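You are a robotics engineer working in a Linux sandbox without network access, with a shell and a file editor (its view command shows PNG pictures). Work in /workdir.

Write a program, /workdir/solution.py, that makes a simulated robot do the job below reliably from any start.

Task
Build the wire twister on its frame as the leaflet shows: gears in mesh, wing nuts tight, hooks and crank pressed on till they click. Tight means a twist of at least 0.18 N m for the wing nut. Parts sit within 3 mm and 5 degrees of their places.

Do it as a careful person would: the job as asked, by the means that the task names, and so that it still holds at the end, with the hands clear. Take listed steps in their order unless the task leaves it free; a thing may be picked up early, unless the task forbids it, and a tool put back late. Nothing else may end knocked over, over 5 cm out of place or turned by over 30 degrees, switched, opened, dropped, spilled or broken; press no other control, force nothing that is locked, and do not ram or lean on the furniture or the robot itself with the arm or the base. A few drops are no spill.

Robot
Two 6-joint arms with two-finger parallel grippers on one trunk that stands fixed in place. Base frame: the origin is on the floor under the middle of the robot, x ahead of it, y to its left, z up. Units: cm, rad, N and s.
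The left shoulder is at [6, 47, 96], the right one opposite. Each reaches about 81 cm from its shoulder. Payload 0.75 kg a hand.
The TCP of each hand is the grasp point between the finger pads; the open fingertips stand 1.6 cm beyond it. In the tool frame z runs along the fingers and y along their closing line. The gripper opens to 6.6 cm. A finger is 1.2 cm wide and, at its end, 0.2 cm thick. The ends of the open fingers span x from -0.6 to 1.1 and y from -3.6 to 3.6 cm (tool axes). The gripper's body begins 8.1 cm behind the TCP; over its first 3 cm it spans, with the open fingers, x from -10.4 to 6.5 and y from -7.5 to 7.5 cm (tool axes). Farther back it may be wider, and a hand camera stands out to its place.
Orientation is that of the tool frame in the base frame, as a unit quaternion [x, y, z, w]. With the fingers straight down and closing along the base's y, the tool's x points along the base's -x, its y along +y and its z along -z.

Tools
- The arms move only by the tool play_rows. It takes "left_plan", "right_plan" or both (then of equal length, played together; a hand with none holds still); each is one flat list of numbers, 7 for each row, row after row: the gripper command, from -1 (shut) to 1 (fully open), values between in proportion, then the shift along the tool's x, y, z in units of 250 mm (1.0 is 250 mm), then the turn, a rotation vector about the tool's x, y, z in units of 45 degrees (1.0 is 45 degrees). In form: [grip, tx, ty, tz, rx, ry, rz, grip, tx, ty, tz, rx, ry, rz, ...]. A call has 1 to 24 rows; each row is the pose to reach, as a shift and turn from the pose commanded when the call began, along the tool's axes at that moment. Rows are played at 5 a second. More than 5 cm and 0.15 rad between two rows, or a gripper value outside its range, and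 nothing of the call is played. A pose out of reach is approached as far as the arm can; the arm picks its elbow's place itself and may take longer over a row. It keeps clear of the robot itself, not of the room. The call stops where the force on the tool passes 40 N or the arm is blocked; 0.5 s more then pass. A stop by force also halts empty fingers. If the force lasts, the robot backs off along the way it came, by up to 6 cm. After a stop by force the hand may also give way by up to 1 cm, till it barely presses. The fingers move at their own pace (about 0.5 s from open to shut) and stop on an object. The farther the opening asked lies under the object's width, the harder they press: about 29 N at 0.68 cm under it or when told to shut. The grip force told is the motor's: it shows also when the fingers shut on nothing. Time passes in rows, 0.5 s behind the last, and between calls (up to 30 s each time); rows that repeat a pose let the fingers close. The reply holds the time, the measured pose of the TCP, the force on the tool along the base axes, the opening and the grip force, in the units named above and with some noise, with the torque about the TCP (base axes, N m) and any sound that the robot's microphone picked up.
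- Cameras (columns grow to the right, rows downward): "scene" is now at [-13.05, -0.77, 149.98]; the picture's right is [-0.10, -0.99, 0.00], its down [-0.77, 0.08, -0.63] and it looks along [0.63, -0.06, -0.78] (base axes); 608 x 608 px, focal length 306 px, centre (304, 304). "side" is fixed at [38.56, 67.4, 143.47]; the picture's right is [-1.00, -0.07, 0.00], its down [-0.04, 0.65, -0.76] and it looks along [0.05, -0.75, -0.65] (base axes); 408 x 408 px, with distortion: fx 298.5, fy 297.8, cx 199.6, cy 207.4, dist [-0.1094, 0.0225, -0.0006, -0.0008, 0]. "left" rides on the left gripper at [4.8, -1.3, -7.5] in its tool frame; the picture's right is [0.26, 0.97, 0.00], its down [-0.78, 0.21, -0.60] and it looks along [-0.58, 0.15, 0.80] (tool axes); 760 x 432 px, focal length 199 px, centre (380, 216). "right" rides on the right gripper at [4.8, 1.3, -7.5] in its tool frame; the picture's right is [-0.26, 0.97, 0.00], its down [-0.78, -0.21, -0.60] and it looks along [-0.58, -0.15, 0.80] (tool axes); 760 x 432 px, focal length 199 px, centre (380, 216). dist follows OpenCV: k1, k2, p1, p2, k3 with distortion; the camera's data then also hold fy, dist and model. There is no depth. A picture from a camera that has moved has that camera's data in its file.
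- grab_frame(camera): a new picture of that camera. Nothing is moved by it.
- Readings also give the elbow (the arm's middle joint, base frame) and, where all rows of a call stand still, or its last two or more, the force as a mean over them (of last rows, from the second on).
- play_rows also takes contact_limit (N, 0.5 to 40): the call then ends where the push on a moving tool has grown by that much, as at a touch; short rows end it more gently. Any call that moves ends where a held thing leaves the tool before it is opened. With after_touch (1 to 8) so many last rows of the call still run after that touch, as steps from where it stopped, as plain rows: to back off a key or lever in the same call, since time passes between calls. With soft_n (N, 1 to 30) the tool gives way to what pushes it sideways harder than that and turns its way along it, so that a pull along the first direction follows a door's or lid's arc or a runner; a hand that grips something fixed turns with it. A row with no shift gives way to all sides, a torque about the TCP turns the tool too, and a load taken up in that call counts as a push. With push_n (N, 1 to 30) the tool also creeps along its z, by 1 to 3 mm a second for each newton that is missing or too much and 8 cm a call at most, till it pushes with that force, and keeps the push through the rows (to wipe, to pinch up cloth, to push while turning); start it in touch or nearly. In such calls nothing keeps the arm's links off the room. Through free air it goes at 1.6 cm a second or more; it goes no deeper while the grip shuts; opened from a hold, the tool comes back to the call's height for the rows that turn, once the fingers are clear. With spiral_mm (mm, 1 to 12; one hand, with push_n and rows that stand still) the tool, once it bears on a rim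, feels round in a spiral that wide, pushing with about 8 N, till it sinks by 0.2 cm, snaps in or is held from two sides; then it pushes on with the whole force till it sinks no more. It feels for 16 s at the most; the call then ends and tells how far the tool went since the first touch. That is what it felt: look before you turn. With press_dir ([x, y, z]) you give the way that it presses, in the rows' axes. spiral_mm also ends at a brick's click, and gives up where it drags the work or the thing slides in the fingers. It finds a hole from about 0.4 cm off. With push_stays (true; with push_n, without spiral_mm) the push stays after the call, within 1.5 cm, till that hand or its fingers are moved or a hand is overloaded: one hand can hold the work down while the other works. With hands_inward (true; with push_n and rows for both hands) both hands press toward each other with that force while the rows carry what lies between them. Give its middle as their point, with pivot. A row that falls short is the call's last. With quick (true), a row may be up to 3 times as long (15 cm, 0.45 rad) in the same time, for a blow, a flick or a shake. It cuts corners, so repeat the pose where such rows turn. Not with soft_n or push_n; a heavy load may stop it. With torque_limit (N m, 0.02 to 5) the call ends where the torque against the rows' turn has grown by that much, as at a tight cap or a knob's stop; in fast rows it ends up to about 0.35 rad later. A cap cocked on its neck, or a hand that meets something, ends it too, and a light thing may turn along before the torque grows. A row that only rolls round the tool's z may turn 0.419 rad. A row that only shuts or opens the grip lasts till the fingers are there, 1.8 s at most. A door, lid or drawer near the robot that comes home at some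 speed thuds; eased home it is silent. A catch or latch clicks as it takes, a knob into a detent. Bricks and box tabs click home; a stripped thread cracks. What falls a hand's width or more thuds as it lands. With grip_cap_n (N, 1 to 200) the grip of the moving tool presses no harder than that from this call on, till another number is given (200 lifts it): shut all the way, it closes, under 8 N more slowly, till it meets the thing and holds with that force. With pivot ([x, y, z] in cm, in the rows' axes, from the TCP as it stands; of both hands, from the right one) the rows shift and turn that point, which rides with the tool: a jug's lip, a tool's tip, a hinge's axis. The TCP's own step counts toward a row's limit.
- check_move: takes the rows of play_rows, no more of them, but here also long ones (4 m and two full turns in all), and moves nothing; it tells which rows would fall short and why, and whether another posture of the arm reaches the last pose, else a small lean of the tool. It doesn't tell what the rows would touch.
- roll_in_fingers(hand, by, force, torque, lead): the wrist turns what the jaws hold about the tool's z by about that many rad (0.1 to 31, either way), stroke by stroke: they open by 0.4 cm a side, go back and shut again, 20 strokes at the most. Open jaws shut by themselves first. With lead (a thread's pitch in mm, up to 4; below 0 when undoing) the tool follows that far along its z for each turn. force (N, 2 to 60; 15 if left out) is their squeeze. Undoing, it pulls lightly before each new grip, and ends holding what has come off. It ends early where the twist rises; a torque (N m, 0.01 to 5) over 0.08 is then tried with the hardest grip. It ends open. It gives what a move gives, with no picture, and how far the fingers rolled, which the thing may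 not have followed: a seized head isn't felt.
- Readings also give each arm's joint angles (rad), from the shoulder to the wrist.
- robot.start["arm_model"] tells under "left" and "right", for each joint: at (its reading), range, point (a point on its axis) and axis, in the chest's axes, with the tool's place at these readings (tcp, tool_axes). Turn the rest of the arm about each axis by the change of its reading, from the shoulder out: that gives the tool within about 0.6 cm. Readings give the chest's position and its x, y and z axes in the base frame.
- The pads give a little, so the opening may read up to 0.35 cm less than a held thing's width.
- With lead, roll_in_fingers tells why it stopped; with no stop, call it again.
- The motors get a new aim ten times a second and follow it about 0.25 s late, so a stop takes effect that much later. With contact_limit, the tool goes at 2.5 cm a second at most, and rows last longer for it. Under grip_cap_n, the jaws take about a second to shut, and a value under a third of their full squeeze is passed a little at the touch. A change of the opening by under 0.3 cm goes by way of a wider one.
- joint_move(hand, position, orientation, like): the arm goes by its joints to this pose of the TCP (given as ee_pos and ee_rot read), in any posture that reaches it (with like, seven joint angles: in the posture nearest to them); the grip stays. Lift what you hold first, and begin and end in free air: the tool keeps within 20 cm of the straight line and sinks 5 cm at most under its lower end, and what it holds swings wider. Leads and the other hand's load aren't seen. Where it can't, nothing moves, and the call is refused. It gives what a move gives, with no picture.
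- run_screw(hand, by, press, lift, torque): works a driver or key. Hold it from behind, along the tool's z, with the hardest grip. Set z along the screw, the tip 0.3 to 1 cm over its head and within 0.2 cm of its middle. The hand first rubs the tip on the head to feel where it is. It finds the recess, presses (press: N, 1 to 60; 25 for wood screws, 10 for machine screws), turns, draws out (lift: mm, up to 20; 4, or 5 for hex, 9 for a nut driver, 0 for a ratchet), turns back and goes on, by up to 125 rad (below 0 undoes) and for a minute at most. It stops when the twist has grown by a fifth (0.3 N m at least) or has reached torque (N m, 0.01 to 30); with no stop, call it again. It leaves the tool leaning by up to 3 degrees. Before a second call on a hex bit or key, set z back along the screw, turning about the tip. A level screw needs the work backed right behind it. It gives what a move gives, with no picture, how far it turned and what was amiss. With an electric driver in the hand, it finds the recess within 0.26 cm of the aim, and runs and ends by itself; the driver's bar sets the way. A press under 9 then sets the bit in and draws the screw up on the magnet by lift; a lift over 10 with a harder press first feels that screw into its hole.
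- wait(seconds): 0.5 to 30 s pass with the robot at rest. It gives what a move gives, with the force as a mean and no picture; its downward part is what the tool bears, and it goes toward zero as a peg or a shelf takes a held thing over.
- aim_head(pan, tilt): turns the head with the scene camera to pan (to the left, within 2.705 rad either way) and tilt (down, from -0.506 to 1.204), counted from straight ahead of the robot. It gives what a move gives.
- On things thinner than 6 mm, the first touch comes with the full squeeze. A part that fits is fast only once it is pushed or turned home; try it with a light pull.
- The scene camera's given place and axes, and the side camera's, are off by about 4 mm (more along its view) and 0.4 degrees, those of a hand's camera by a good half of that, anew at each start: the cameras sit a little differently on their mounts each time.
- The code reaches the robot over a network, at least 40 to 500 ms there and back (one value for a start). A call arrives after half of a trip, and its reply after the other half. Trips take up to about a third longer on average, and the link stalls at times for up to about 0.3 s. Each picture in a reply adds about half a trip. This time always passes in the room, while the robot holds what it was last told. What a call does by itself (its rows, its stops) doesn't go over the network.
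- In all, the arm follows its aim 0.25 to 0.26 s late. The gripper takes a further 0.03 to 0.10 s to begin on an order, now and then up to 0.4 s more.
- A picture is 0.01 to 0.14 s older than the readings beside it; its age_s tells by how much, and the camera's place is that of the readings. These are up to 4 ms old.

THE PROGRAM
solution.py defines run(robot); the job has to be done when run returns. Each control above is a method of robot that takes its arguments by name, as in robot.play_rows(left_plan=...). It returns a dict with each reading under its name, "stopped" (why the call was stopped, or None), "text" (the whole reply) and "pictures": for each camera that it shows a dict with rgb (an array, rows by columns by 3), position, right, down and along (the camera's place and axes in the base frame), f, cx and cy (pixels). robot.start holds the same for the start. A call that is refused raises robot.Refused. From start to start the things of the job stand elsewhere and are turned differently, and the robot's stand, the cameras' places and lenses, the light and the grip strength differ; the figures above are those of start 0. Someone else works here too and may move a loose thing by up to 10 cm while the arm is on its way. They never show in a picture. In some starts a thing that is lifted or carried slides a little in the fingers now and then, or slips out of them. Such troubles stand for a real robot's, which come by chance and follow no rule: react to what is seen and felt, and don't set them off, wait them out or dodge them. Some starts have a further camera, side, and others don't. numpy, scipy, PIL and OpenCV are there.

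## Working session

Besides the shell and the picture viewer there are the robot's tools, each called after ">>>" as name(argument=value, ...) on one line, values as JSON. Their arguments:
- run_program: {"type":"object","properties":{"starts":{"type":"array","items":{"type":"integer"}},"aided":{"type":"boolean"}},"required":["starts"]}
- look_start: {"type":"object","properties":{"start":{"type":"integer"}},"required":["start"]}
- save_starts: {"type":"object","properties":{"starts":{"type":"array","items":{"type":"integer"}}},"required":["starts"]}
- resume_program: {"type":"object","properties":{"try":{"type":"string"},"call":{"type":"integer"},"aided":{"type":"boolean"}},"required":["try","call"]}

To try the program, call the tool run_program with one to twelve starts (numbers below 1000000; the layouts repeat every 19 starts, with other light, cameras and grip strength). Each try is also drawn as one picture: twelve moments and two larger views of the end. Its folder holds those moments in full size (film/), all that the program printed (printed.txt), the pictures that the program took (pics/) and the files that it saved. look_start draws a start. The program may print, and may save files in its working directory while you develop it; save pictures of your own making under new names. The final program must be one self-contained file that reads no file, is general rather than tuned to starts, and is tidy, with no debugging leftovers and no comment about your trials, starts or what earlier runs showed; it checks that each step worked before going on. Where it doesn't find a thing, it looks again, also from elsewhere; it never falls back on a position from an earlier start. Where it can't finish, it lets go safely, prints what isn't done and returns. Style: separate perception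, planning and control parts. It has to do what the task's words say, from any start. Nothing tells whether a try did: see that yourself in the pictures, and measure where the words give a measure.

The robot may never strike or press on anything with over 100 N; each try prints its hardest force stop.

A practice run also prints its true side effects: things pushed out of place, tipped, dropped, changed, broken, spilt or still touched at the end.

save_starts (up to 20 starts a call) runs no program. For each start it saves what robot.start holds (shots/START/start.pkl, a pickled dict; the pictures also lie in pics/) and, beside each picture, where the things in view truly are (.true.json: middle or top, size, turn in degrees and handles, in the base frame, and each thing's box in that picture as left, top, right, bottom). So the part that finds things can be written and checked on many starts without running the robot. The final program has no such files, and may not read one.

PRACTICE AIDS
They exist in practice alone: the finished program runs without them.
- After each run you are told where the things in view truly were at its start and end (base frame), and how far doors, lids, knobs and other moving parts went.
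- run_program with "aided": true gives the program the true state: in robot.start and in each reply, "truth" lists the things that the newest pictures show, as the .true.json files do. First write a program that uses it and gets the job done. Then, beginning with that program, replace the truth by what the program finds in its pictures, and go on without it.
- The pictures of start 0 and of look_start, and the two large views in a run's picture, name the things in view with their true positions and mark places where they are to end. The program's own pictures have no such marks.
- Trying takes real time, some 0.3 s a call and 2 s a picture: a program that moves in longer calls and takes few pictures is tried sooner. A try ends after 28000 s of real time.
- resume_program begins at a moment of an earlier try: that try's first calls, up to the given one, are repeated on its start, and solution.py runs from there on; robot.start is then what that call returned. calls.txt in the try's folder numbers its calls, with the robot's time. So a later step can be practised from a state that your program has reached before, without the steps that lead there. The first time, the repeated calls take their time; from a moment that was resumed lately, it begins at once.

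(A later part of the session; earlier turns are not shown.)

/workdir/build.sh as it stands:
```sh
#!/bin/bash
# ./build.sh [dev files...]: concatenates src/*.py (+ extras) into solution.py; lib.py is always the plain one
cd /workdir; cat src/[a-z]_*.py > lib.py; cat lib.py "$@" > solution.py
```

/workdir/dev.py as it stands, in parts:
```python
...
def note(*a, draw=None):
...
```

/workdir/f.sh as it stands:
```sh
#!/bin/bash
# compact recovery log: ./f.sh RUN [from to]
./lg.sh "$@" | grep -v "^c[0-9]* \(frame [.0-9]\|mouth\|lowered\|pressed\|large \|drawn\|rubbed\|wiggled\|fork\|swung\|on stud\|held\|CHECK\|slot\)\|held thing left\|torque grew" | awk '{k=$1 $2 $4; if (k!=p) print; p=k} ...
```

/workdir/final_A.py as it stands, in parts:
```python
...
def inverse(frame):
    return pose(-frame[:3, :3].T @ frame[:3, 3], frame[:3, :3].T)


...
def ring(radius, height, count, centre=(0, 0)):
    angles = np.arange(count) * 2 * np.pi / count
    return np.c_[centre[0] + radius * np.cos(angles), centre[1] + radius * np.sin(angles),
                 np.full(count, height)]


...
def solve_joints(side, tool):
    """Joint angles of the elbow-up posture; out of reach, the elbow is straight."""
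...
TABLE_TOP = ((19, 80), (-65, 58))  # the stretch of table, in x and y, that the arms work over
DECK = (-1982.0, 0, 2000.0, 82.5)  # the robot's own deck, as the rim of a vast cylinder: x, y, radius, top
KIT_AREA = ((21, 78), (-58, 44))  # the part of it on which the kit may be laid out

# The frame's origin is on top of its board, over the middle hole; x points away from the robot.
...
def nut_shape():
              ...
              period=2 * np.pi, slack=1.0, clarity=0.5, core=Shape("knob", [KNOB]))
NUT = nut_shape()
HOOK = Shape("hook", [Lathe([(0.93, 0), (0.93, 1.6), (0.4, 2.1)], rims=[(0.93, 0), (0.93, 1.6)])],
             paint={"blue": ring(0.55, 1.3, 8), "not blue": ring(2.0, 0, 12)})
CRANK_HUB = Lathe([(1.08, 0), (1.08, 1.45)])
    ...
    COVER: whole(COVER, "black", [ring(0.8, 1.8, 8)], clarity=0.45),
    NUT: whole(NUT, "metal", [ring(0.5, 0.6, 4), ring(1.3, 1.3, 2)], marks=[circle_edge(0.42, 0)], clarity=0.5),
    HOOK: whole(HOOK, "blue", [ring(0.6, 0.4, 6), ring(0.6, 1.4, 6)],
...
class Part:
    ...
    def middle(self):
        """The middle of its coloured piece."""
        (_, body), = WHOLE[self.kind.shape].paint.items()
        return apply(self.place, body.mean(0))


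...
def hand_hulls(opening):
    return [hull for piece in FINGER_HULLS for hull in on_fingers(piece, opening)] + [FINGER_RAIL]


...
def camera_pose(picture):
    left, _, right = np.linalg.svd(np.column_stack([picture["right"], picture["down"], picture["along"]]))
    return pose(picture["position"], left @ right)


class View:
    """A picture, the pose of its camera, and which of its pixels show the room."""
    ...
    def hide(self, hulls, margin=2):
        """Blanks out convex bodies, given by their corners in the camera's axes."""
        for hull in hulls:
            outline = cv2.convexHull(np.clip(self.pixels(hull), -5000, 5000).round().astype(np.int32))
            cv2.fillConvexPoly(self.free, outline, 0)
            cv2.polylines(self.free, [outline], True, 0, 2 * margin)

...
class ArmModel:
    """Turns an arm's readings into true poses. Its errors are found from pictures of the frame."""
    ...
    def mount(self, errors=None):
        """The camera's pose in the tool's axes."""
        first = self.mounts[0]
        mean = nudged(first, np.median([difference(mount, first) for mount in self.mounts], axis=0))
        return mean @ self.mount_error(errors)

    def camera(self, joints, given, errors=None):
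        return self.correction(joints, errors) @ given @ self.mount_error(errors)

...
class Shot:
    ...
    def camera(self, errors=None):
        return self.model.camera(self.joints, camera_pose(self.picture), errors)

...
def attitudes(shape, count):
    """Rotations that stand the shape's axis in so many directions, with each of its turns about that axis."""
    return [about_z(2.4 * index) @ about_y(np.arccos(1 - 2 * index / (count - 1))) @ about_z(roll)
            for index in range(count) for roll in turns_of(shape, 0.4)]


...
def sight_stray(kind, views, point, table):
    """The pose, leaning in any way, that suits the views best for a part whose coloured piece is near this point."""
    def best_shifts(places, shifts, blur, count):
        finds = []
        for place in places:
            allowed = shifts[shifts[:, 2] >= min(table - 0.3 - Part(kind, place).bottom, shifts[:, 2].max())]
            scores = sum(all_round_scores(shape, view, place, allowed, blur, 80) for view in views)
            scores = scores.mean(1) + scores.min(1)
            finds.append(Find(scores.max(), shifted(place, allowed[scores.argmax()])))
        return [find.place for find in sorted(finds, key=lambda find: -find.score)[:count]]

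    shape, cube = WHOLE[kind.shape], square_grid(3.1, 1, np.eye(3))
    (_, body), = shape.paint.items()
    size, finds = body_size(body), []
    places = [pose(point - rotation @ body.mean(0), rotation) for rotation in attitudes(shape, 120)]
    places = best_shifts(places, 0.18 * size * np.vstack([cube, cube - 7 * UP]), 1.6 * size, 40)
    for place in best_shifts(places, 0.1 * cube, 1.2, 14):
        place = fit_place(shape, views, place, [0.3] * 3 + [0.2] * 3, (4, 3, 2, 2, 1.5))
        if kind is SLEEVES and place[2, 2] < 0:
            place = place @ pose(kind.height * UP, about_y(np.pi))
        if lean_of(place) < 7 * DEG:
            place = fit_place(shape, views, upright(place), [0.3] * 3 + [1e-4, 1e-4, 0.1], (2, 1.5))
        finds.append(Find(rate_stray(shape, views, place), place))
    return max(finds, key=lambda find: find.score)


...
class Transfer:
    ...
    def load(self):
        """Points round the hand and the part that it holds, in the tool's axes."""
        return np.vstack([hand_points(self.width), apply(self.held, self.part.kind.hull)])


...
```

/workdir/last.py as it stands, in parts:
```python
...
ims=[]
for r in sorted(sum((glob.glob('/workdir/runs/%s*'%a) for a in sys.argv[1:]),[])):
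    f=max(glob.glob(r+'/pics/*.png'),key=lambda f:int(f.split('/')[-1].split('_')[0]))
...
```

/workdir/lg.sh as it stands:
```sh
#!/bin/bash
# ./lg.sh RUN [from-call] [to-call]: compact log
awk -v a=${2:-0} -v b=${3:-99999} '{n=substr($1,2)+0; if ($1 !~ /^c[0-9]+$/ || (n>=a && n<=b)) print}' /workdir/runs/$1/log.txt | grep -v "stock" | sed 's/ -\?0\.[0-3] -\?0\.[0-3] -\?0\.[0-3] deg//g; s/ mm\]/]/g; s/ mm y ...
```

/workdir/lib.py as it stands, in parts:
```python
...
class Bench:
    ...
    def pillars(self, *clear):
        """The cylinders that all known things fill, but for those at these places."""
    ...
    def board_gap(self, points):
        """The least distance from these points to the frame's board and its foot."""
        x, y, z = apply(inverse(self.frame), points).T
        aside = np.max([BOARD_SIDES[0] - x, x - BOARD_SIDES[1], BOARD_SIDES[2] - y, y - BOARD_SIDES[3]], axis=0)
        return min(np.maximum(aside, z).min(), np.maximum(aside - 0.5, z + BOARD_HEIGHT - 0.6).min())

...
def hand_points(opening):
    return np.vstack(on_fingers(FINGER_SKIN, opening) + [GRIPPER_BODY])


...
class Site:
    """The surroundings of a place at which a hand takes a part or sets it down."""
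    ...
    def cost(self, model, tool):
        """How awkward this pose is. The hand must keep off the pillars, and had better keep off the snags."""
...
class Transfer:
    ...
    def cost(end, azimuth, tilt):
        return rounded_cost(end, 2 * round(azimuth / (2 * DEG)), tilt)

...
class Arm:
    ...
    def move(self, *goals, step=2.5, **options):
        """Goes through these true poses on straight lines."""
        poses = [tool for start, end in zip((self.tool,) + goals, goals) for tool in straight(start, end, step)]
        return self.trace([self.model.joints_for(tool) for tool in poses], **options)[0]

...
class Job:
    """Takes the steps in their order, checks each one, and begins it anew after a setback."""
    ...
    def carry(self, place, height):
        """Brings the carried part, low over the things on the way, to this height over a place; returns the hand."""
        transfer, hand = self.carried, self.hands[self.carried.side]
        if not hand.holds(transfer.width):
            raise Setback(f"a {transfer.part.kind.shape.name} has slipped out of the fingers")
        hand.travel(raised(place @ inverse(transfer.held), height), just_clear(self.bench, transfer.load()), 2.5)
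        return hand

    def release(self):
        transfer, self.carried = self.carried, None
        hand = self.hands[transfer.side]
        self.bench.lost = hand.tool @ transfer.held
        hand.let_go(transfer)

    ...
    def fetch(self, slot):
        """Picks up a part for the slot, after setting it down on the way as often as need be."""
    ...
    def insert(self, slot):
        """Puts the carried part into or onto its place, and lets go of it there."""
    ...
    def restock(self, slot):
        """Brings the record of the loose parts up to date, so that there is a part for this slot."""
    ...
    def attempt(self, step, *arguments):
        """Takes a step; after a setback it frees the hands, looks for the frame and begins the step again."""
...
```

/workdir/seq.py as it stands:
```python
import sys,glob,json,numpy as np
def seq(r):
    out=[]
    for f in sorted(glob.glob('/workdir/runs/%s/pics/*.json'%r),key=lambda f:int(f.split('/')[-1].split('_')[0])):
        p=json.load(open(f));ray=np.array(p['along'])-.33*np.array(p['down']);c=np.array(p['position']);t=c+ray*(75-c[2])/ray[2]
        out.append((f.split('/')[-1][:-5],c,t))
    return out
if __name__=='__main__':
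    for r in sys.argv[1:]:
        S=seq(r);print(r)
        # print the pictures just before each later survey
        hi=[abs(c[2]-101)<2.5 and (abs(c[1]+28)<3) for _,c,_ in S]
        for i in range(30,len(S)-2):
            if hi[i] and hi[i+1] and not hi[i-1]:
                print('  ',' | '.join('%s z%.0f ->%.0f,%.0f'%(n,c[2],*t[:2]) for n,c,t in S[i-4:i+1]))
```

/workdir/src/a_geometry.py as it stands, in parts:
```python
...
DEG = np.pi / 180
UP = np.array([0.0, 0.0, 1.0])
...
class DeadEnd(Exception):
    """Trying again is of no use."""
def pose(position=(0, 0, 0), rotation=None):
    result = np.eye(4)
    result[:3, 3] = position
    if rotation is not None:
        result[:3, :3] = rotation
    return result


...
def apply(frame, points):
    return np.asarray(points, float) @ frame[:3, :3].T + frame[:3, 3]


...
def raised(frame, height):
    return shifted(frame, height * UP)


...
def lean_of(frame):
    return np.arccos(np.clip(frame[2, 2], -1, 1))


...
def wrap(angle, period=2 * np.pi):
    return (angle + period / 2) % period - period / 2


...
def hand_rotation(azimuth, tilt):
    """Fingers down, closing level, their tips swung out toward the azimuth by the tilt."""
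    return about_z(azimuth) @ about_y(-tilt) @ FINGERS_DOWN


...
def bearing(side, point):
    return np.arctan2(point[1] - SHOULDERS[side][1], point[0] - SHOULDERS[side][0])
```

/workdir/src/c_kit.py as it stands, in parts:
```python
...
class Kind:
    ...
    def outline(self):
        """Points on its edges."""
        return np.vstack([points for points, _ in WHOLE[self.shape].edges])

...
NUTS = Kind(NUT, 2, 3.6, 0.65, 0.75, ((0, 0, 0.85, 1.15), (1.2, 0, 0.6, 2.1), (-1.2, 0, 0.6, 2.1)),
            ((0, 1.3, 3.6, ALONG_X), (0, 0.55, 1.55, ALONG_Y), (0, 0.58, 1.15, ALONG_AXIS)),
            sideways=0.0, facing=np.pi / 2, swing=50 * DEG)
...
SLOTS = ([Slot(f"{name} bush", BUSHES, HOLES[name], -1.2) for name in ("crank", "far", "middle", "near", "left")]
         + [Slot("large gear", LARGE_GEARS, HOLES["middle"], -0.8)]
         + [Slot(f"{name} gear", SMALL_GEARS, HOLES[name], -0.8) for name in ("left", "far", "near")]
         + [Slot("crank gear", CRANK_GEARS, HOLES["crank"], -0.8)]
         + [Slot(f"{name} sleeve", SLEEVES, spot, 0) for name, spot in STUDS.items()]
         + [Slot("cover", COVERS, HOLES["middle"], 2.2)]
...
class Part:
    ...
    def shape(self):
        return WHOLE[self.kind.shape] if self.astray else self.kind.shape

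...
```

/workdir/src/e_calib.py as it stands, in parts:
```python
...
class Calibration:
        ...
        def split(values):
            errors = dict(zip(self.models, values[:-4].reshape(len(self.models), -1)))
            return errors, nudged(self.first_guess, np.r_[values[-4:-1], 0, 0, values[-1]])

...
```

View /workdir/v/last.png

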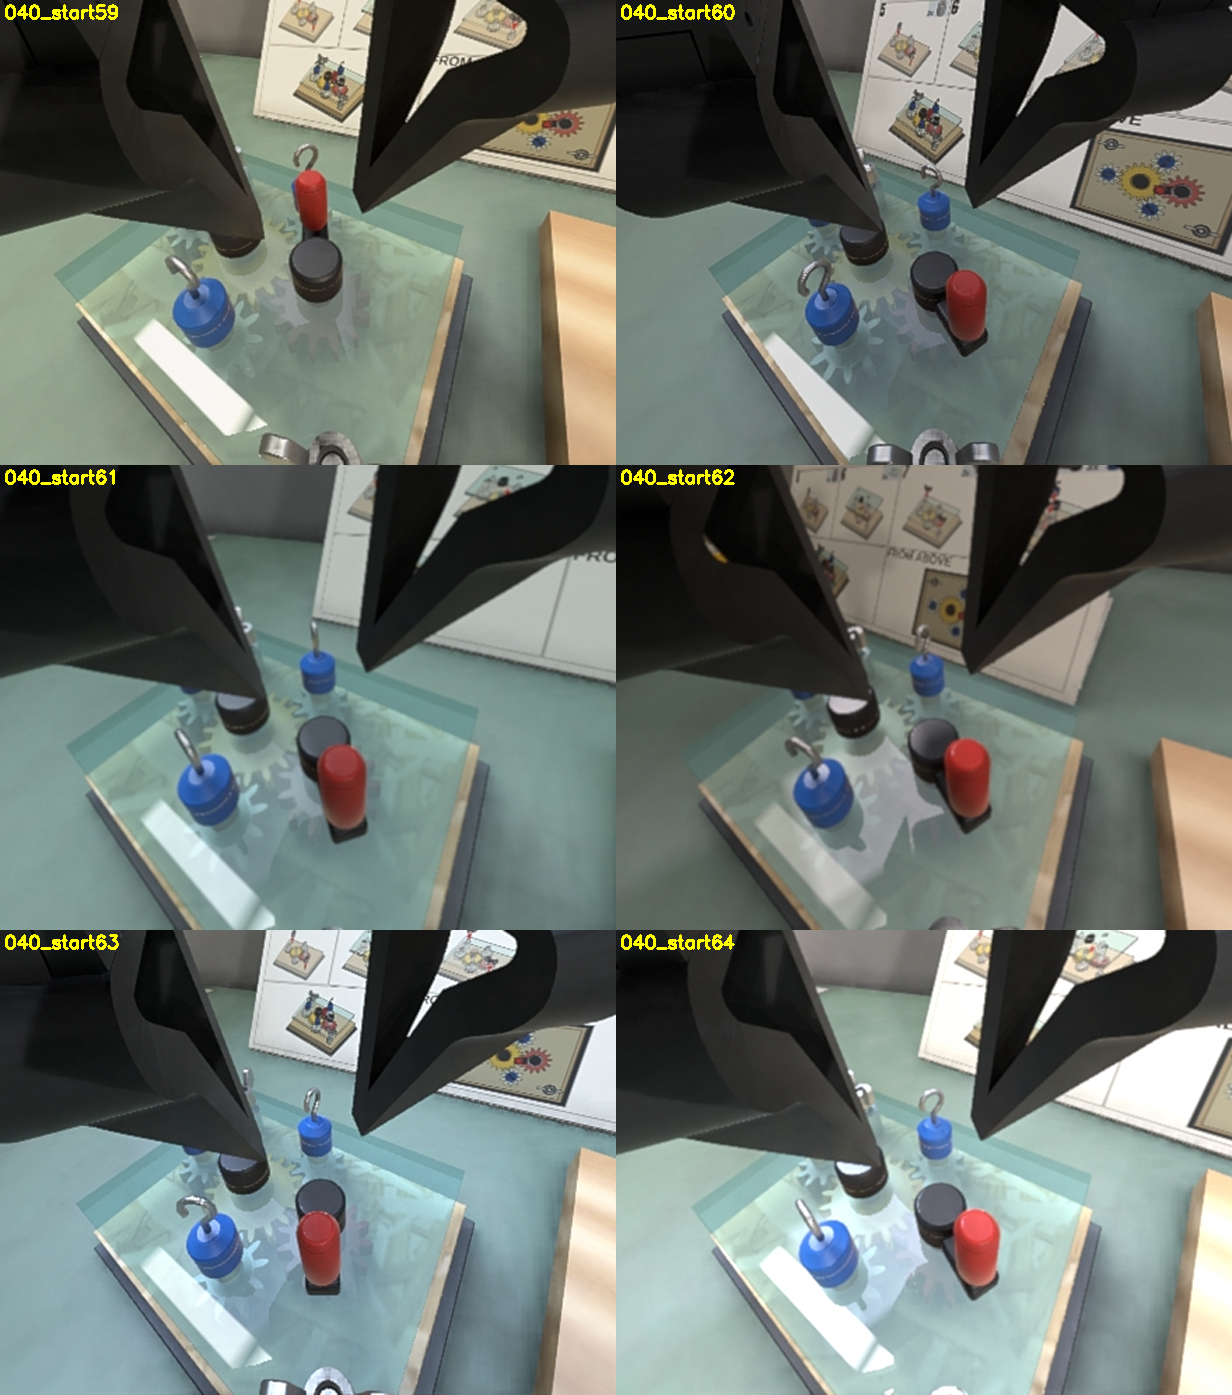

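```bash
cd /workdir && cat > ends.py <<'EOF'
import sys,glob,cv2,numpy as np
ims=[]
for r in sorted(sum((glob.glob('/workdir/runs/%s*'%a) for a in sys.argv[1:]),[])):
    im=cv2.imread(sorted(glob.glob(r+'/film/*.png'))[-1]);h,w=im.shape[:2]
    im=cv2.resize(im[int(.41*h):int(.53*h),int(.455*w):int(.585*w)],(280,260),interpolation=cv2.INTER_CUBIC)
    cv2.putText(im,r.split('_')[-1],(4,16),0,.5,(0,0,255),2);ims.append(im)
while len(ims)%5: ims.append(0*ims[0])
cv2.imwrite('/workdir/v/ends.png',np.vstack([np.hstack(ims[i:i+5]) for i in range(0,len(ims),5)]))
EOF
python3 ends.py 039 040; python3 - <<'EOF'
import sys;sys.path.insert(0,'/workdir')
from seq import *
import cv2
ims=[]
for r in ('039_start56','039_start57','040_start62','040_start63'):
    S=seq(r);last=max(i for i,(n,c,t) in enumerate(S[:60]) if c[2]>99.5 and int(n.split('_')[0])<110)
    print(r,' | '.join('%s z%.0f %.0f,%.0f'%(n[:5],c[2],*t[:2]) for n,c,t in S[last+1:last+24]))
EOF
```

```text
039_start56 085_l z99 70,30 | 089_r z90 36,9 | 091_r z85 35,8 | 098_r z87 57,-8 | 109_r z87 58,-8 | 111_r z88 39,14 | 113_r z84 38,14 | 120_r z85 63,-4 | 132_r z85 63,-5 | 134_r z89 34,5 | 137_r z84 33,4 | 145_r z86 57,-3 | 159_r z86 58,-2 | 162_r z90 31,1 | 164_r z85 30,-1 | 175_r z94 57,-3 | 177_r z95 30,-1 | 181_r z95 30,2 | 183_r z98 29,0 | 185_r z88 30,-0 | 188_r z86 31,-1 | 192_r z86 30,2 | 195_r z90 30,0
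039_start57 105_l z99 68,10 | 109_r z90 37,7 | 111_r z85 37,6 | 118_r z87 57,-7 | 127_r z88 58,-7 | 130_r z88 38,12 | 132_r z84 37,12 | 139_r z86 63,-3 | 150_r z86 63,-4 | 152_r z87 37,18 | 154_r z83 36,17 | 160_r z84 59,-1 | 175_r z85 60,-0 | 181_l z86 36,21 | 183_l z82 36,20 | 191_l z84 56,-9 | 198_l z84 55,-8 | 206_l z84 56,-9 | 217_r z94 58,-2 | 220_r z94 40,-2 | 223_r z94 41,0 | 225_r z97 40,-1 | 227_r z87 41,-1
040_start62 089_l z99 68,31 | 093_r z90 36,7 | 095_r z85 35,7 | 101_r z86 57,-8 | 110_r z87 58,-8 | 113_r z88 38,12 | 115_r z83 37,12 | 122_r z85 62,-5 | 131_r z85 63,-5 | 137_l z84 38,15 | 140_l z81 38,15 | 152_r z94 56,-4 | 157_l z95 38,17 | 160_l z95 41,17 | 163_l z98 40,17 | 165_l z89 40,16 | 168_l z86 38,16 | 172_l z86 42,16 | 176_l z84 38,15 | 178_l z83 38,12 | 186_l z83 59,-7 | 200_l z83 59,-7 | 203_l z85 41,19
040_start63 066_l z99 69,19 | 070_r z89 36,10 | 072_r z84 35,10 | 082_r z86 57,-7 | 093_r z87 58,-7 | 096_r z87 37,16 | 098_r z83 36,15 | 105_r z85 62,-4 | 121_r z85 62,-3 | 127_l z85 43,29 | 129_l z82 44,28 | 138_l z83 59,-6 | 147_l z84 61,-7 | 150_l z86 40,19 | 153_l z82 40,18 | 166_r z94 58,-2 | 171_l z95 39,18 | 174_l z95 39,18 | 176_l z98 39,18 | 179_l z88 39,18 | 182_l z86 39,18 | 186_l z86 40,19 | 188_l z86 40,19
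```

View /workdir/v/ends.png

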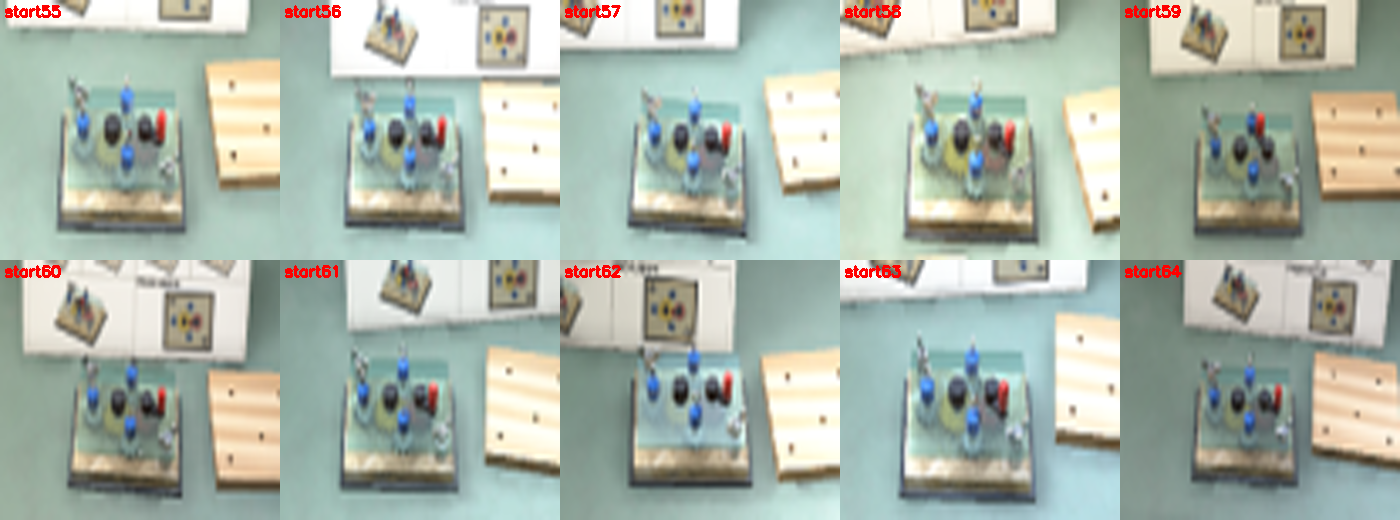

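```bash
cd /workdir && python3 - <<'EOF'
import cv2,numpy as np
L=[('039_start56','164_right'),('039_start56','185_right'),('040_start62','140_left'),('040_start62','165_left'),('040_start63','153_left'),('040_start63','179_left'),('039_start57','183_left'),('039_start57','191_left'),('039_start57','198_left'),('039_start57','206_left'),('039_start57','227_right'),('040_start62','186_left')]
ims=[]
for s,n in L:
    im=cv2.imread('runs/%s/pics/%s.png'%(s,n))[::-1,::-1][190:370,290:470];im=cv2.resize(im,(340,340),interpolation=cv2.INTER_CUBIC);cv2.putText(im,s[-2:]+' '+n,(4,16),0,.55,(0,255,255),2);ims.append(im)
cv2.imwrite('v/a.png',np.vstack([np.hstack(ims[i:i+4]) for i in (0,4,8)]))
EOF
```

```text
(no output)
```

View /workdir/v/a.png

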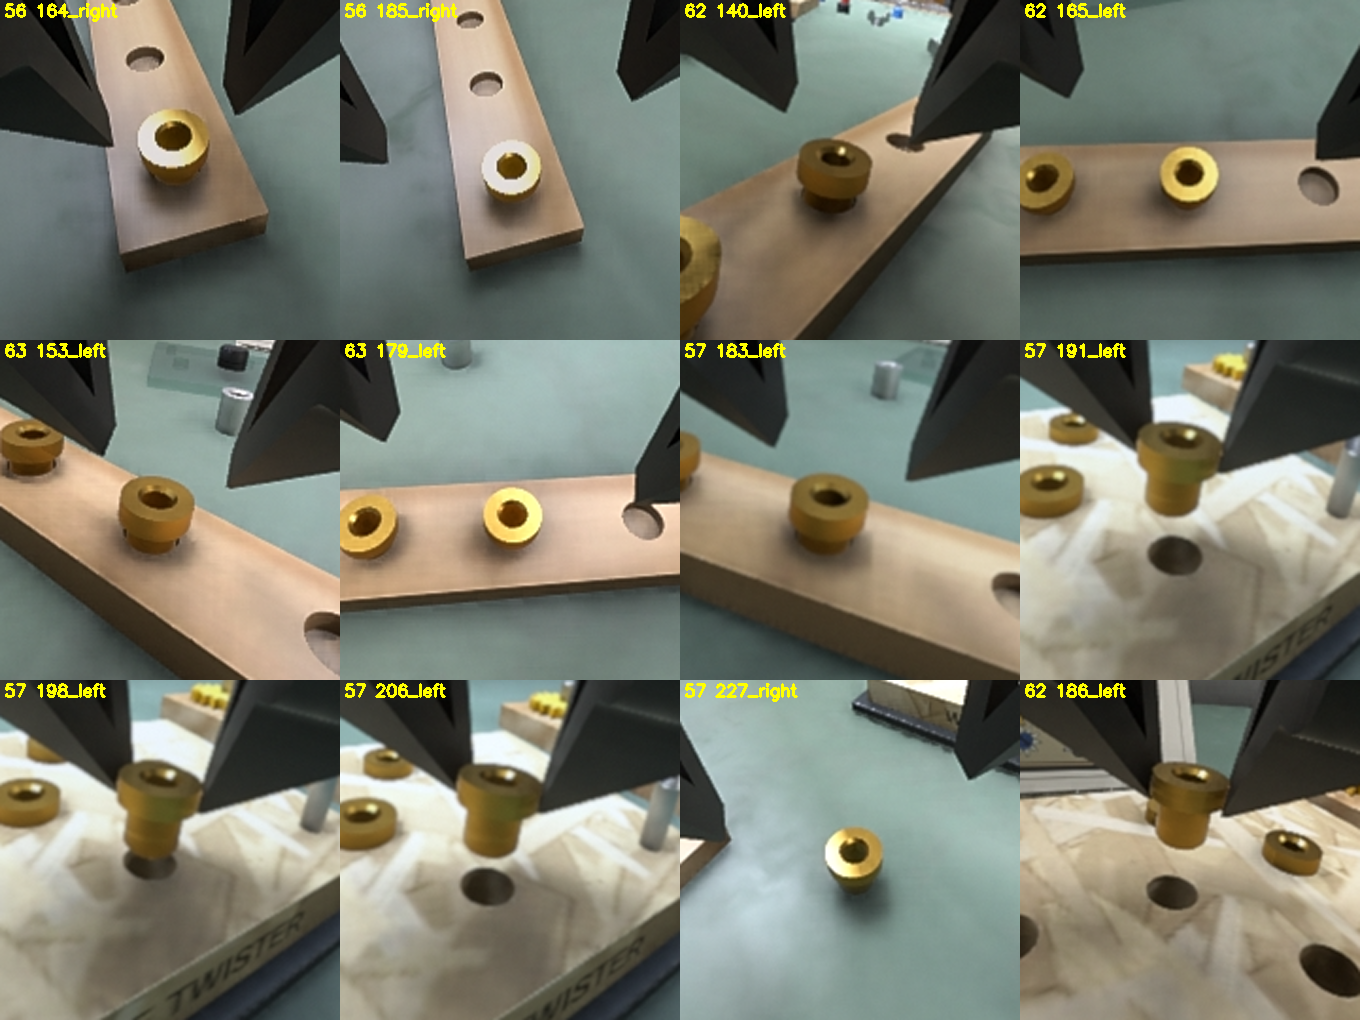

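```bash
cd /workdir && cat > /tmp/x_nut.py <<'EOF'

def experiment(robot):
    t0 = _time.monotonic(); job = Job(robot); b = job.bench; job.TRIES = 3
    job.attempt(job.lookout.calibrate); job.attempt(job.lookout.survey)
    slot = SLOTS[13]
    def get():
        if _N[0] > 520: raise DeadEnd("budget")
        job.restock(slot); job.fetch(slot)
    job.attempt(get)
    for spot, turned in (((41, -8), 0), ((47.4, -8), 45), ((42, -6), -50)):
        if _N[0] > 380: break
        tr = job.carried; hand = job.hands[tr.side]; outline = apply(tr.held, NUTS.outline); point = np.r_[spot, b.table]
        site, best = Site(b, pose(point), b.pillars(), tr.width), None
        for dt, pitch in itertools.product((0, 15, -15, 180, 165, 195), np.arange(-54, 58, 3)):
            rot = hand_rotation(bearing(tr.side, point) + (turned + dt) * DEG, pitch * DEG)
            tool = pose(point - rot @ outline.mean(0), rot); tool = raised(tool, b.table + .5 - apply(tool, outline)[:, 2].min())
            for up in (0, 1, 2.3):
                t = raised(tool, up)
                if site.cost(hand.model, t) < 4 and b.board_gap(apply(t, hand_points(5.2))) > .3:
                    m = lean_of(t @ tr.held) / DEG - 3 * up - .2 * abs(wrap(dt, 180))
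                    if best is None or m > best[0]: best = (m, t)
                    break
        if best is None: note("NO LAY", spot); continue
        note("LAY", spot, lean_of(best[1] @ tr.held) / DEG, best[1][:3, 3])
        job.carry(best[1] @ tr.held, 1.5); hand.move(best[1], step=.5); job.release()
        try: job.attempt(get); note("FETCHED", job.carried.part.astray)
        except (Setback, DeadEnd) as e: note("GAVE UP", e); break
EOF
./build.sh dev.py /tmp/x_nut.py; head -4 runs/040_start60/calls.txt
```

```text
1 2.1 s joint_move
2 3.9 s joint_move
3 5.4 s aim_head
4 5.8 s grab_frame
```

>>> resume_program(try="040_start60", call=0, aided=true)

```text
refused: call: 1 to 739 in that try
```

```bash
cd /workdir && cp final_A.py solution.py; ./f.sh 041_start60 | head -90
```

```text
awk: fatal: cannot open file `/workdir/runs/041_start60/log.txt' for reading: No such file or directory
```

```bash
cd /workdir && sed -i 's/    t0 = _time.monotonic(); job = Job(robot)/    robot.start = dict(robot.start, pictures={s: robot.grab_frame(camera=s)["pictures"][s] for s in SHOULDERS})\n    job = Job(robot)/' /tmp/x_nut.py && ./build.sh dev.py /tmp/x_nut.py && python3 -m py_compile solution.py
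```

```text
(no output)
```

>>> resume_program(try="040_start60", call=1, aided=true)

```text
start 60: the program ran to its end; ended at 861 s after 285 calls; force stops 0; side effects: tw nut1 is still touched; picture: runs/041_start60/film.png
truly, at the start (base frame, cm): flanged bush middle [38.1, 27.1, 75.5], turned -99.0 degrees; flanged bush middle [37.3, 22.2, 75.5], turned -99.0 degrees; flanged bush middle [36.5, 17.2, 75.5], turned -99.0 degrees; flanged bush middle [35.7, 12.3, 75.5], turned -99.0 degrees; flanged bush middle [35.0, 7.4, 75.5], turned -99.0 degrees; large gear middle [62.1, -23.7, 76.6], turned -92.0 degrees; small gear middle [52.3, -22.0, 77.0], turned -92.0 degrees; small gear middle [55.5, -27.9, 77.0], turned -92.0 degrees; small gear middle [51.9, -33.6, 77.0], turned -92.0 degrees; crank gear middle [61.8, -32.5, 77.0], turned -92.0 degrees; spacer sleeve middle [46.7, 22.1, 75.1], turned -90.0 degrees; spacer sleeve middle [70.0, 22.1, 75.1], turned -79.0 degrees; gear cover middle [59.6, 17.1, 75.2], turned -91.0 degrees; wing nut middle [39.7, -18.8, 75.0], turned -75.0 degrees; wing nut middle [35.7, -20.7, 75.0], turned -90.0 degrees; wire hook middle [36.4, -38.6, 76.1], turned -78.0 degrees
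truly, at the end (base frame, cm): flanged bush middle [38.1, 27.1, 75.5], turned -99.0 degrees; flanged bush middle [37.3, 22.2, 75.5], turned -99.0 degrees; flanged bush middle [36.5, 17.2, 75.5], turned -99.0 degrees; flanged bush middle [35.7, 12.3, 75.5], turned -99.0 degrees; flanged bush middle [35.0, 7.4, 75.5], turned -99.0 degrees; large gear middle [62.1, -23.7, 76.6], turned -92.0 degrees; small gear middle [52.3, -22.0, 77.0], turned -92.0 degrees; small gear middle [55.5, -27.9, 77.0], turned -92.0 degrees; small gear middle [51.9, -33.6, 77.0], turned -92.0 degrees; crank gear middle [61.8, -32.5, 77.0], turned -92.0 degrees; spacer sleeve middle [46.7, 22.1, 75.1], turned -90.0 degrees; spacer sleeve middle [70.0, 22.1, 75.1], turned -79.0 degrees; gear cover middle [59.6, 17.1, 75.2], turned -91.0 degrees; wing nut middle [46.9, -10.3, 74.7], turned 179.0 degrees; wing nut middle [39.6, -2.4, 77.2], turned 73.0 degrees; wire hook middle [36.4, -38.6, 76.1], turned -78.0 degrees
```

```bash
cd /workdir && cp final_A.py solution.py; ./f.sh 041_start60 | head -90
```

```text
c5 scene (.99 .28)
c38 calibrated .83 [56.76 -2.8 76.6 ] 1.28
c53 PLAN wing nut right [ 6. 16.03 6. ] .07 [ 39.95 -18.38 74. ] [ 52.24 -11.08 79.6 ]
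c55 look 1.07 [1.7 .4 0 mm .0 .0 .9 deg] #1 T(-4.2 -4.6 .0 tilt 0)
c57 hover 1.12 [.1 -.1 -.6] #2 T(-4.2 -4.6 .7 tilt 0)
c60 closed 3.47 [-.2 -.7 -.8] [ .51 -.06 2.33]
c61 LAY (41 -8) 45.16 [40. -8.65 76.57]
c75 hints wing nut [41.66 -7.46 76. ] ((.42 [40.66 -9.71 74.9 ]) (.27 [53.16 -7.71 74.9 ]) (.27 [ 50.66 -12.46 76.7 ]) (.25 [50.41 -8.96 77.9 ]) (.24 [50.16 -1.21 77
c83 stray [40.41 -8.96 75.5 ] .83 99.08 [40.64 -7.88 74.87] #3 T(-10.4 -13.2 -15.7 tilt 98)
c83 PLAN wing nut right [75.81 48.44 23.28] 4.62 [40.64 -7.88 74.87] False
c86 look 1.17 [.6 -.2 0 mm -3.9 -4.5 -3.3 deg] #6 T(-11.1 -13.0 -15.7 tilt 98)
c88 hover 1.12 [.5 .4 -.3 mm .0 .0 -.6 deg] #7 T(-11.6 -13.5 -15.4 tilt 98)
c103 closed 3.50 [3.1 -6.4 -1.1 mm -.3 .3 -.8 deg] [-.6 -.63 1.68]
c104 LANDING [ 40.67 -13.54 74.49] 36.32 [123.32 39. ]
c118 stray [ 40.46 -12.69 74.9 ] .72 .00 [ 40.38 -12.85 73.91] #8 T(-3.8 -5.5 .9 tilt 0)
c118 PLAN wing nut right [ 6. 122.18 6. ] .23 [ 40.38 -12.85 73.91] [ 52.24 -11.08 79.6 ]
c120 look .81 [-.3 .3 0] #11 T(-3.6 -5.8 .9 tilt 0)
c122 hover .86 [.0 .2 -.2] #12 T(-3.6 -6.0 1.1 tilt 0)
c126 closed 3.50 [.1 0 .8] [ .45 -. 2.18]
c127 FETCHED True
c127 LAY (47.40 -8) 51.16 [47.37 -8.84 79.01]
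c140 hints wing nut [47.28 -7.33 76. ] ((.43 [ 45.78 -10.08 74.9 ]) (.40 [48.28 -9.58 74.9 ]) (.35 [ 50.78 -12.08 76.7 ]) (.35 [51.28 -8.08 76.7 ]) (.29 [50.53 -1.58
c148 stray [ 45.78 -10.08 74.9 ] .25 109.65 [46.34 -9. 75.93] #13 T(5.6 -13.0 -26.3 tilt 98)
c156 stray [48.53 -9.83 74.9 ] .25 42.66 [48.64 -9.45 74.52] #16 T(-17.4 -8.5 -12.2 tilt 98)
c165 stray [ 50.78 -12.08 76.7 ] .26 120.16 [ 50.92 -12.74 77.29] #19
c173 stray [48.53 -9.83 74.9 ] .25 99.77 [48.78 -9.56 74.96] #22
c173 stray [51.28 -8.08 76.7 ] .12 119.94 [51.18 -9.31 77.29] #25
c181 stray [50.78 .42 76.7 ] .17 74.95 [50.24 1.26 75.72] #28
c181 stray [50.53 -1.58 77.3 ] .14 71.15 [50.73 -1.8 77.19] #31
c215 PLAN wing nut right [6. .89 6. ] .11 [ 36.04 -20.3 74. ] [ 52.24 -11.08 79.6 ]
c217 look 1.11 [1.0 .7 0] #34 T(-4.4 -4.7 .0 tilt 0)
c219 hover 1.13 [.2 -.1 -.5] #35 T(-4.7 -4.6 .6 tilt 0)
c224 closed 3.49 [.6 0 1.4] [ .38 -. 2.13]
c225 FETCHED False
c225 LAY (42 -6) 51.26 [41.16 -5.98 76.62]
c237 hints wing nut [42.72 -6.31 76. ] ((.46 [41.22 -6.06 74.9 ]) (.41 [45.97 -9.81 74.9 ]) (.41 [40.48 -7.43 75. ]) (.30 [ 51.22 -11.56 76.1 ]) (.28 [51.97 -7.81 76
c245 stray [41.22 -6.81 74.9 ] .88 99.69 [41.88 -6. 74.85] #36 T(-13.8 -6.0 -15.5 tilt 98)
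c245 PLAN wing nut right [47.8 2.92 51.93] 3.36 [41.88 -6. 74.85] False
c248 look 1.01 [1.9 .3 0] #39 T(-15.8 -6.3 -15.5 tilt 98)
c250 hover 1.13 [-.4 0 0] #40 T(-15.4 -6.3 -15.5 tilt 98)
c258 closed 3.45 [-.4 -.3 -.1] [-.47 .02 2.17]
c259 LANDING [39.86 -1.96 74.12] 8.79 [152.93 39. ]
c274 stray [39.98 -1.5 74.9 ] .62 .00 [39.89 -1.75 74. ] #41 T(-1.9 -5.5 0 tilt 0)
c274 PLAN wing nut right [ 6. -16.09 6. ] .20 [39.89 -1.75 74. ] [ 52.24 -11.08 79.6 ]
c277 look .94 [-.3 .0 0] #44 T(-1.6 -5.6 .0 tilt 0)
c279 hover .85 [-.1 -.2 -.1] #45 T(-1.5 -5.4 .1 tilt 0)
c284 closed 3.49 [1.2 1.2 -.1] [.37 .16 2.28]
c285 FETCHED True
```

```bash
cd /workdir && python3 - <<'EOF'
import cv2,numpy as np
ims=[cv2.resize(cv2.imread('runs/041_start60/d%03d.png'%n),(300,300)) for n in (13,14,15,3,22,23,24,36)]
cv2.imwrite('v/a.png',np.vstack([np.hstack(ims[i:i+4]) for i in (0,4)]))
EOF
cat /tmp/e3.py
```

```text
import sys;sys.path.insert(0,'/workdir')
from dx import *
import lib
half=int(sys.argv[1]);KS=sys.argv[2].split(',');n=0;ims=[]
for a in sys.argv[3:]: exec(a,vars(lib))
for r in RUNS:
    seen=[]
    for e in events(r):
        k=e['kind']
        if k.shape.name.split()[0] not in KS: continue
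        near=[t for t in e['truth'] if any(np.linalg.norm(np.array(t['centre'][:2])-f['place'][:2,3])<3.2 for f in e['fits']) and (t['tilt']>0 or any(label(k,f['place'],[t]) for f in e['fits']))]
        if not near or sum(near[0]['centre']==s for s in seen)>=2: continue
        t=near[0];seen.append(t['centre']);n+=1
        if n%2!=half: continue
        V=[e['view'](s) for s in e['shots']];b=checkpoint(r,e['ck'])['bench'];b.loose=[p for p in b.loose if p.kind is not k];t0=time.time()
        H=colour_hints(k,V,b,np.array(t['centre']),1)
        if not H: print(r,e['call'],'no hints');continue
        f=sight_stray(k,V,H[0].place[:3,3],b.table)
        print(r[-2:],e['call'],k.shape.name[:6],t['tilt'],'hint',(H[0].place[:3,3]-t['centre']).round(1),'%.2f'%f.score,'%.0f'%(lean_of(f.place)/DEG),label(k,f.place,[t]),'%.0fs'%(time.time()-t0),flush=True)
        pickle.dump((r,e['call'],f.place),open('/tmp/fit_%s_%d.pkl'%(r[-2:],e['call']),'wb'))
```

View /workdir/v/a.png

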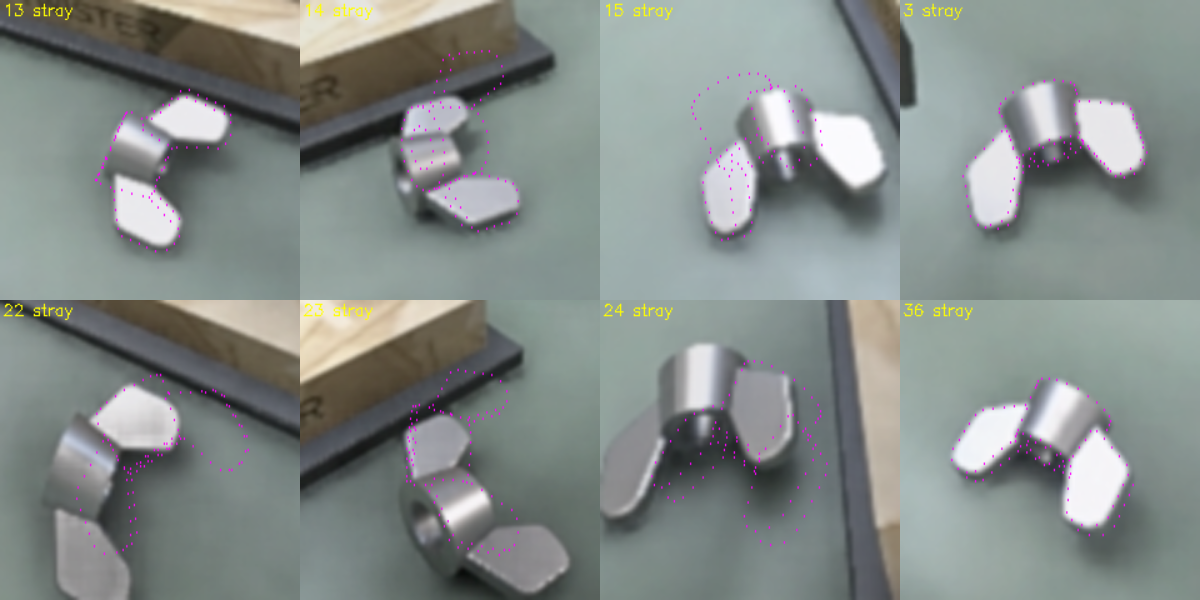

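```bash
cd /workdir && python3 - <<'EOF'
import glob
F={p:open(p).read() for p in glob.glob('src/*.py')}
def rep(a,b):
    n=[p for p in F if a in F[p]];assert len(n)==1 and F[n[0]].count(a)==1,(a,n)
    F[n[0]]=F[n[0]].replace(a,b)
rep('''    places = [pose(point - rotation @ body.mean(0), rotation) for rotation in attitudes(shape, 120)]
''','''    anchors = [body.mean(0), *WING_MIDDLES] if kind is NUTS else [body.mean(0)]  # a wing may outshine the hub
    places = [pose(point - rotation @ anchor, rotation) for rotation in attitudes(shape, 120) for anchor in anchors]
''')
rep('''[ring(0.5, 0.6, 4), ring(1.3, 1.3, 2)]''','''[ring(0.5, 0.6, 4), WING_MIDDLES]''')
rep('''NUT = nut_shape()
''','''NUT = nut_shape()
WING_MIDDLES = ring(1.3, 1.3, 2)
''')
deck='''DECK = (-1982.0, 0, 2000.0, 82.5)  # the robot's own deck, as the rim of a vast cylinder: x, y, radius, top
'''
kit='''KIT_AREA = ((21, 78), (-58, 44))  # the part of it on which the kit may be laid out
'''
rep(deck+kit,kit+deck)
for p in F: open(p,'w').write(F[p])
EOF
./final.sh; diff solution.py final_A.py
cat > /tmp/e9.py <<'EOF'
import sys;sys.path.insert(0,'/workdir')
from dx import *
half=int(sys.argv[1]);r='041_start60'
d=pickle.load(open(f'/workdir/runs/{r}/dev.pkl','rb'));M={}
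for s,(e,m) in d['models'].items(): M[s]=ArmModel(s);M[s].errors=e;M[s].mounts=m
J=[(f,json.load(open(f))) for f in glob.glob(f'/workdir/runs/{r}/pics/*.json')]
def view(s):
    m=M[s['side']];best=None
    for f,p in J:
        if s['side'] not in f.split('/')[-1]: continue
        q=solve_joints(s['side'],camera_pose(p)@inverse(m.mounts[1]));e=np.abs(m.camera(q,camera_pose(p))-s['camera']).max()
        if best is None or e<best[0]: best=(e,f,p)
    _,f,p=best;p=dict(p,rgb=cv2.imread(f[:-4]+'png')[...,::-1]);v=View(p,s['camera']);v.hide([apply(inverse(m.mount()),h) for h in hand_hulls(s['opening'])]);return v
S={s['n']:s for s in d['shots']}
for n,start in [(3,(40.41,-8.96,75.5)),(8,(40.46,-12.69,74.9)),(13,(45.78,-10.08,74.9)),(16,(48.53,-9.83,74.9)),(19,(50.78,-12.08,76.7)),(22,(48.53,-9.83,74.9)),(28,(50.78,.42,76.7)),(36,(41.22,-6.81,74.9)),(41,(39.98,-1.5,74.9))][half::2]:
    V=[view(S[n+i]) for i in range(3)];t=time.time();f=sight_stray(NUTS,V,np.array(start),74.0)
    print(n,'%.2f'%f.score,'%.0f'%(lean_of(f.place)/DEG),Part(NUTS,f.place).middle.round(1),'%.0fs'%(time.time()-t),flush=True)
EOF
(timeout 400 python3 /tmp/e9.py 0 & timeout 400 python3 /tmp/e9.py 1; wait)
```

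```text
2545 lines; note left: 0
unused local silhouette eye
undefined set()
357d356
< KIT_AREA = ((21, 78), (-58, 44))  # the part of it on which the kit may be laid out
358a358
> KIT_AREA = ((21, 78), (-58, 44))  # the part of it on which the kit may be laid out
422d421
< WING_MIDDLES = ring(1.3, 1.3, 2)
451c450
<     NUT: whole(NUT, "metal", [ring(0.5, 0.6, 4), WING_MIDDLES], marks=[circle_edge(0.42, 0)], clarity=0.5),
---
>     NUT: whole(NUT, "metal", [ring(0.5, 0.6, 4), ring(1.3, 1.3, 2)], marks=[circle_edge(0.42, 0)], clarity=0.5),
1195,1196c1194
<     anchors = [body.mean(0), *WING_MIDDLES] if kind is NUTS else [body.mean(0)]  # a wing may outshine the hub
<     places = [pose(point - rotation @ anchor, rotation) for rotation in attitudes(shape, 120) for anchor in anchors]
---
>     places = [pose(point - rotation @ body.mean(0), rotation) for rotation in attitudes(shape, 120)]
8 0.72 0 [ 40.4 -12.9  74.7] 18s
3 0.83 99 [40.1 -8.5 74.7] 26s
16 0.86 99 [47.2 -9.4 74.7] 18s
13 0.76 99 [47.2 -9.4 74.7] 17s
22 0.90 99 [47.2 -9.5 74.7] 17s
36 0.88 98 [41.  -6.1 74.7] 20s
19 0.26 119 [ 51.2 -12.3  76.4] 42s
28 0.17 95 [51.  -1.  77.1] 40s
41 0.62 0 [39.9 -1.7 74.8] 19s
```

```bash
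cd /workdir && cp solution.py final_B.py && python3 -c "
import sys;sys.path.insert(0,'/workdir')
import solution;print('ok')"
```

```text
ok
```

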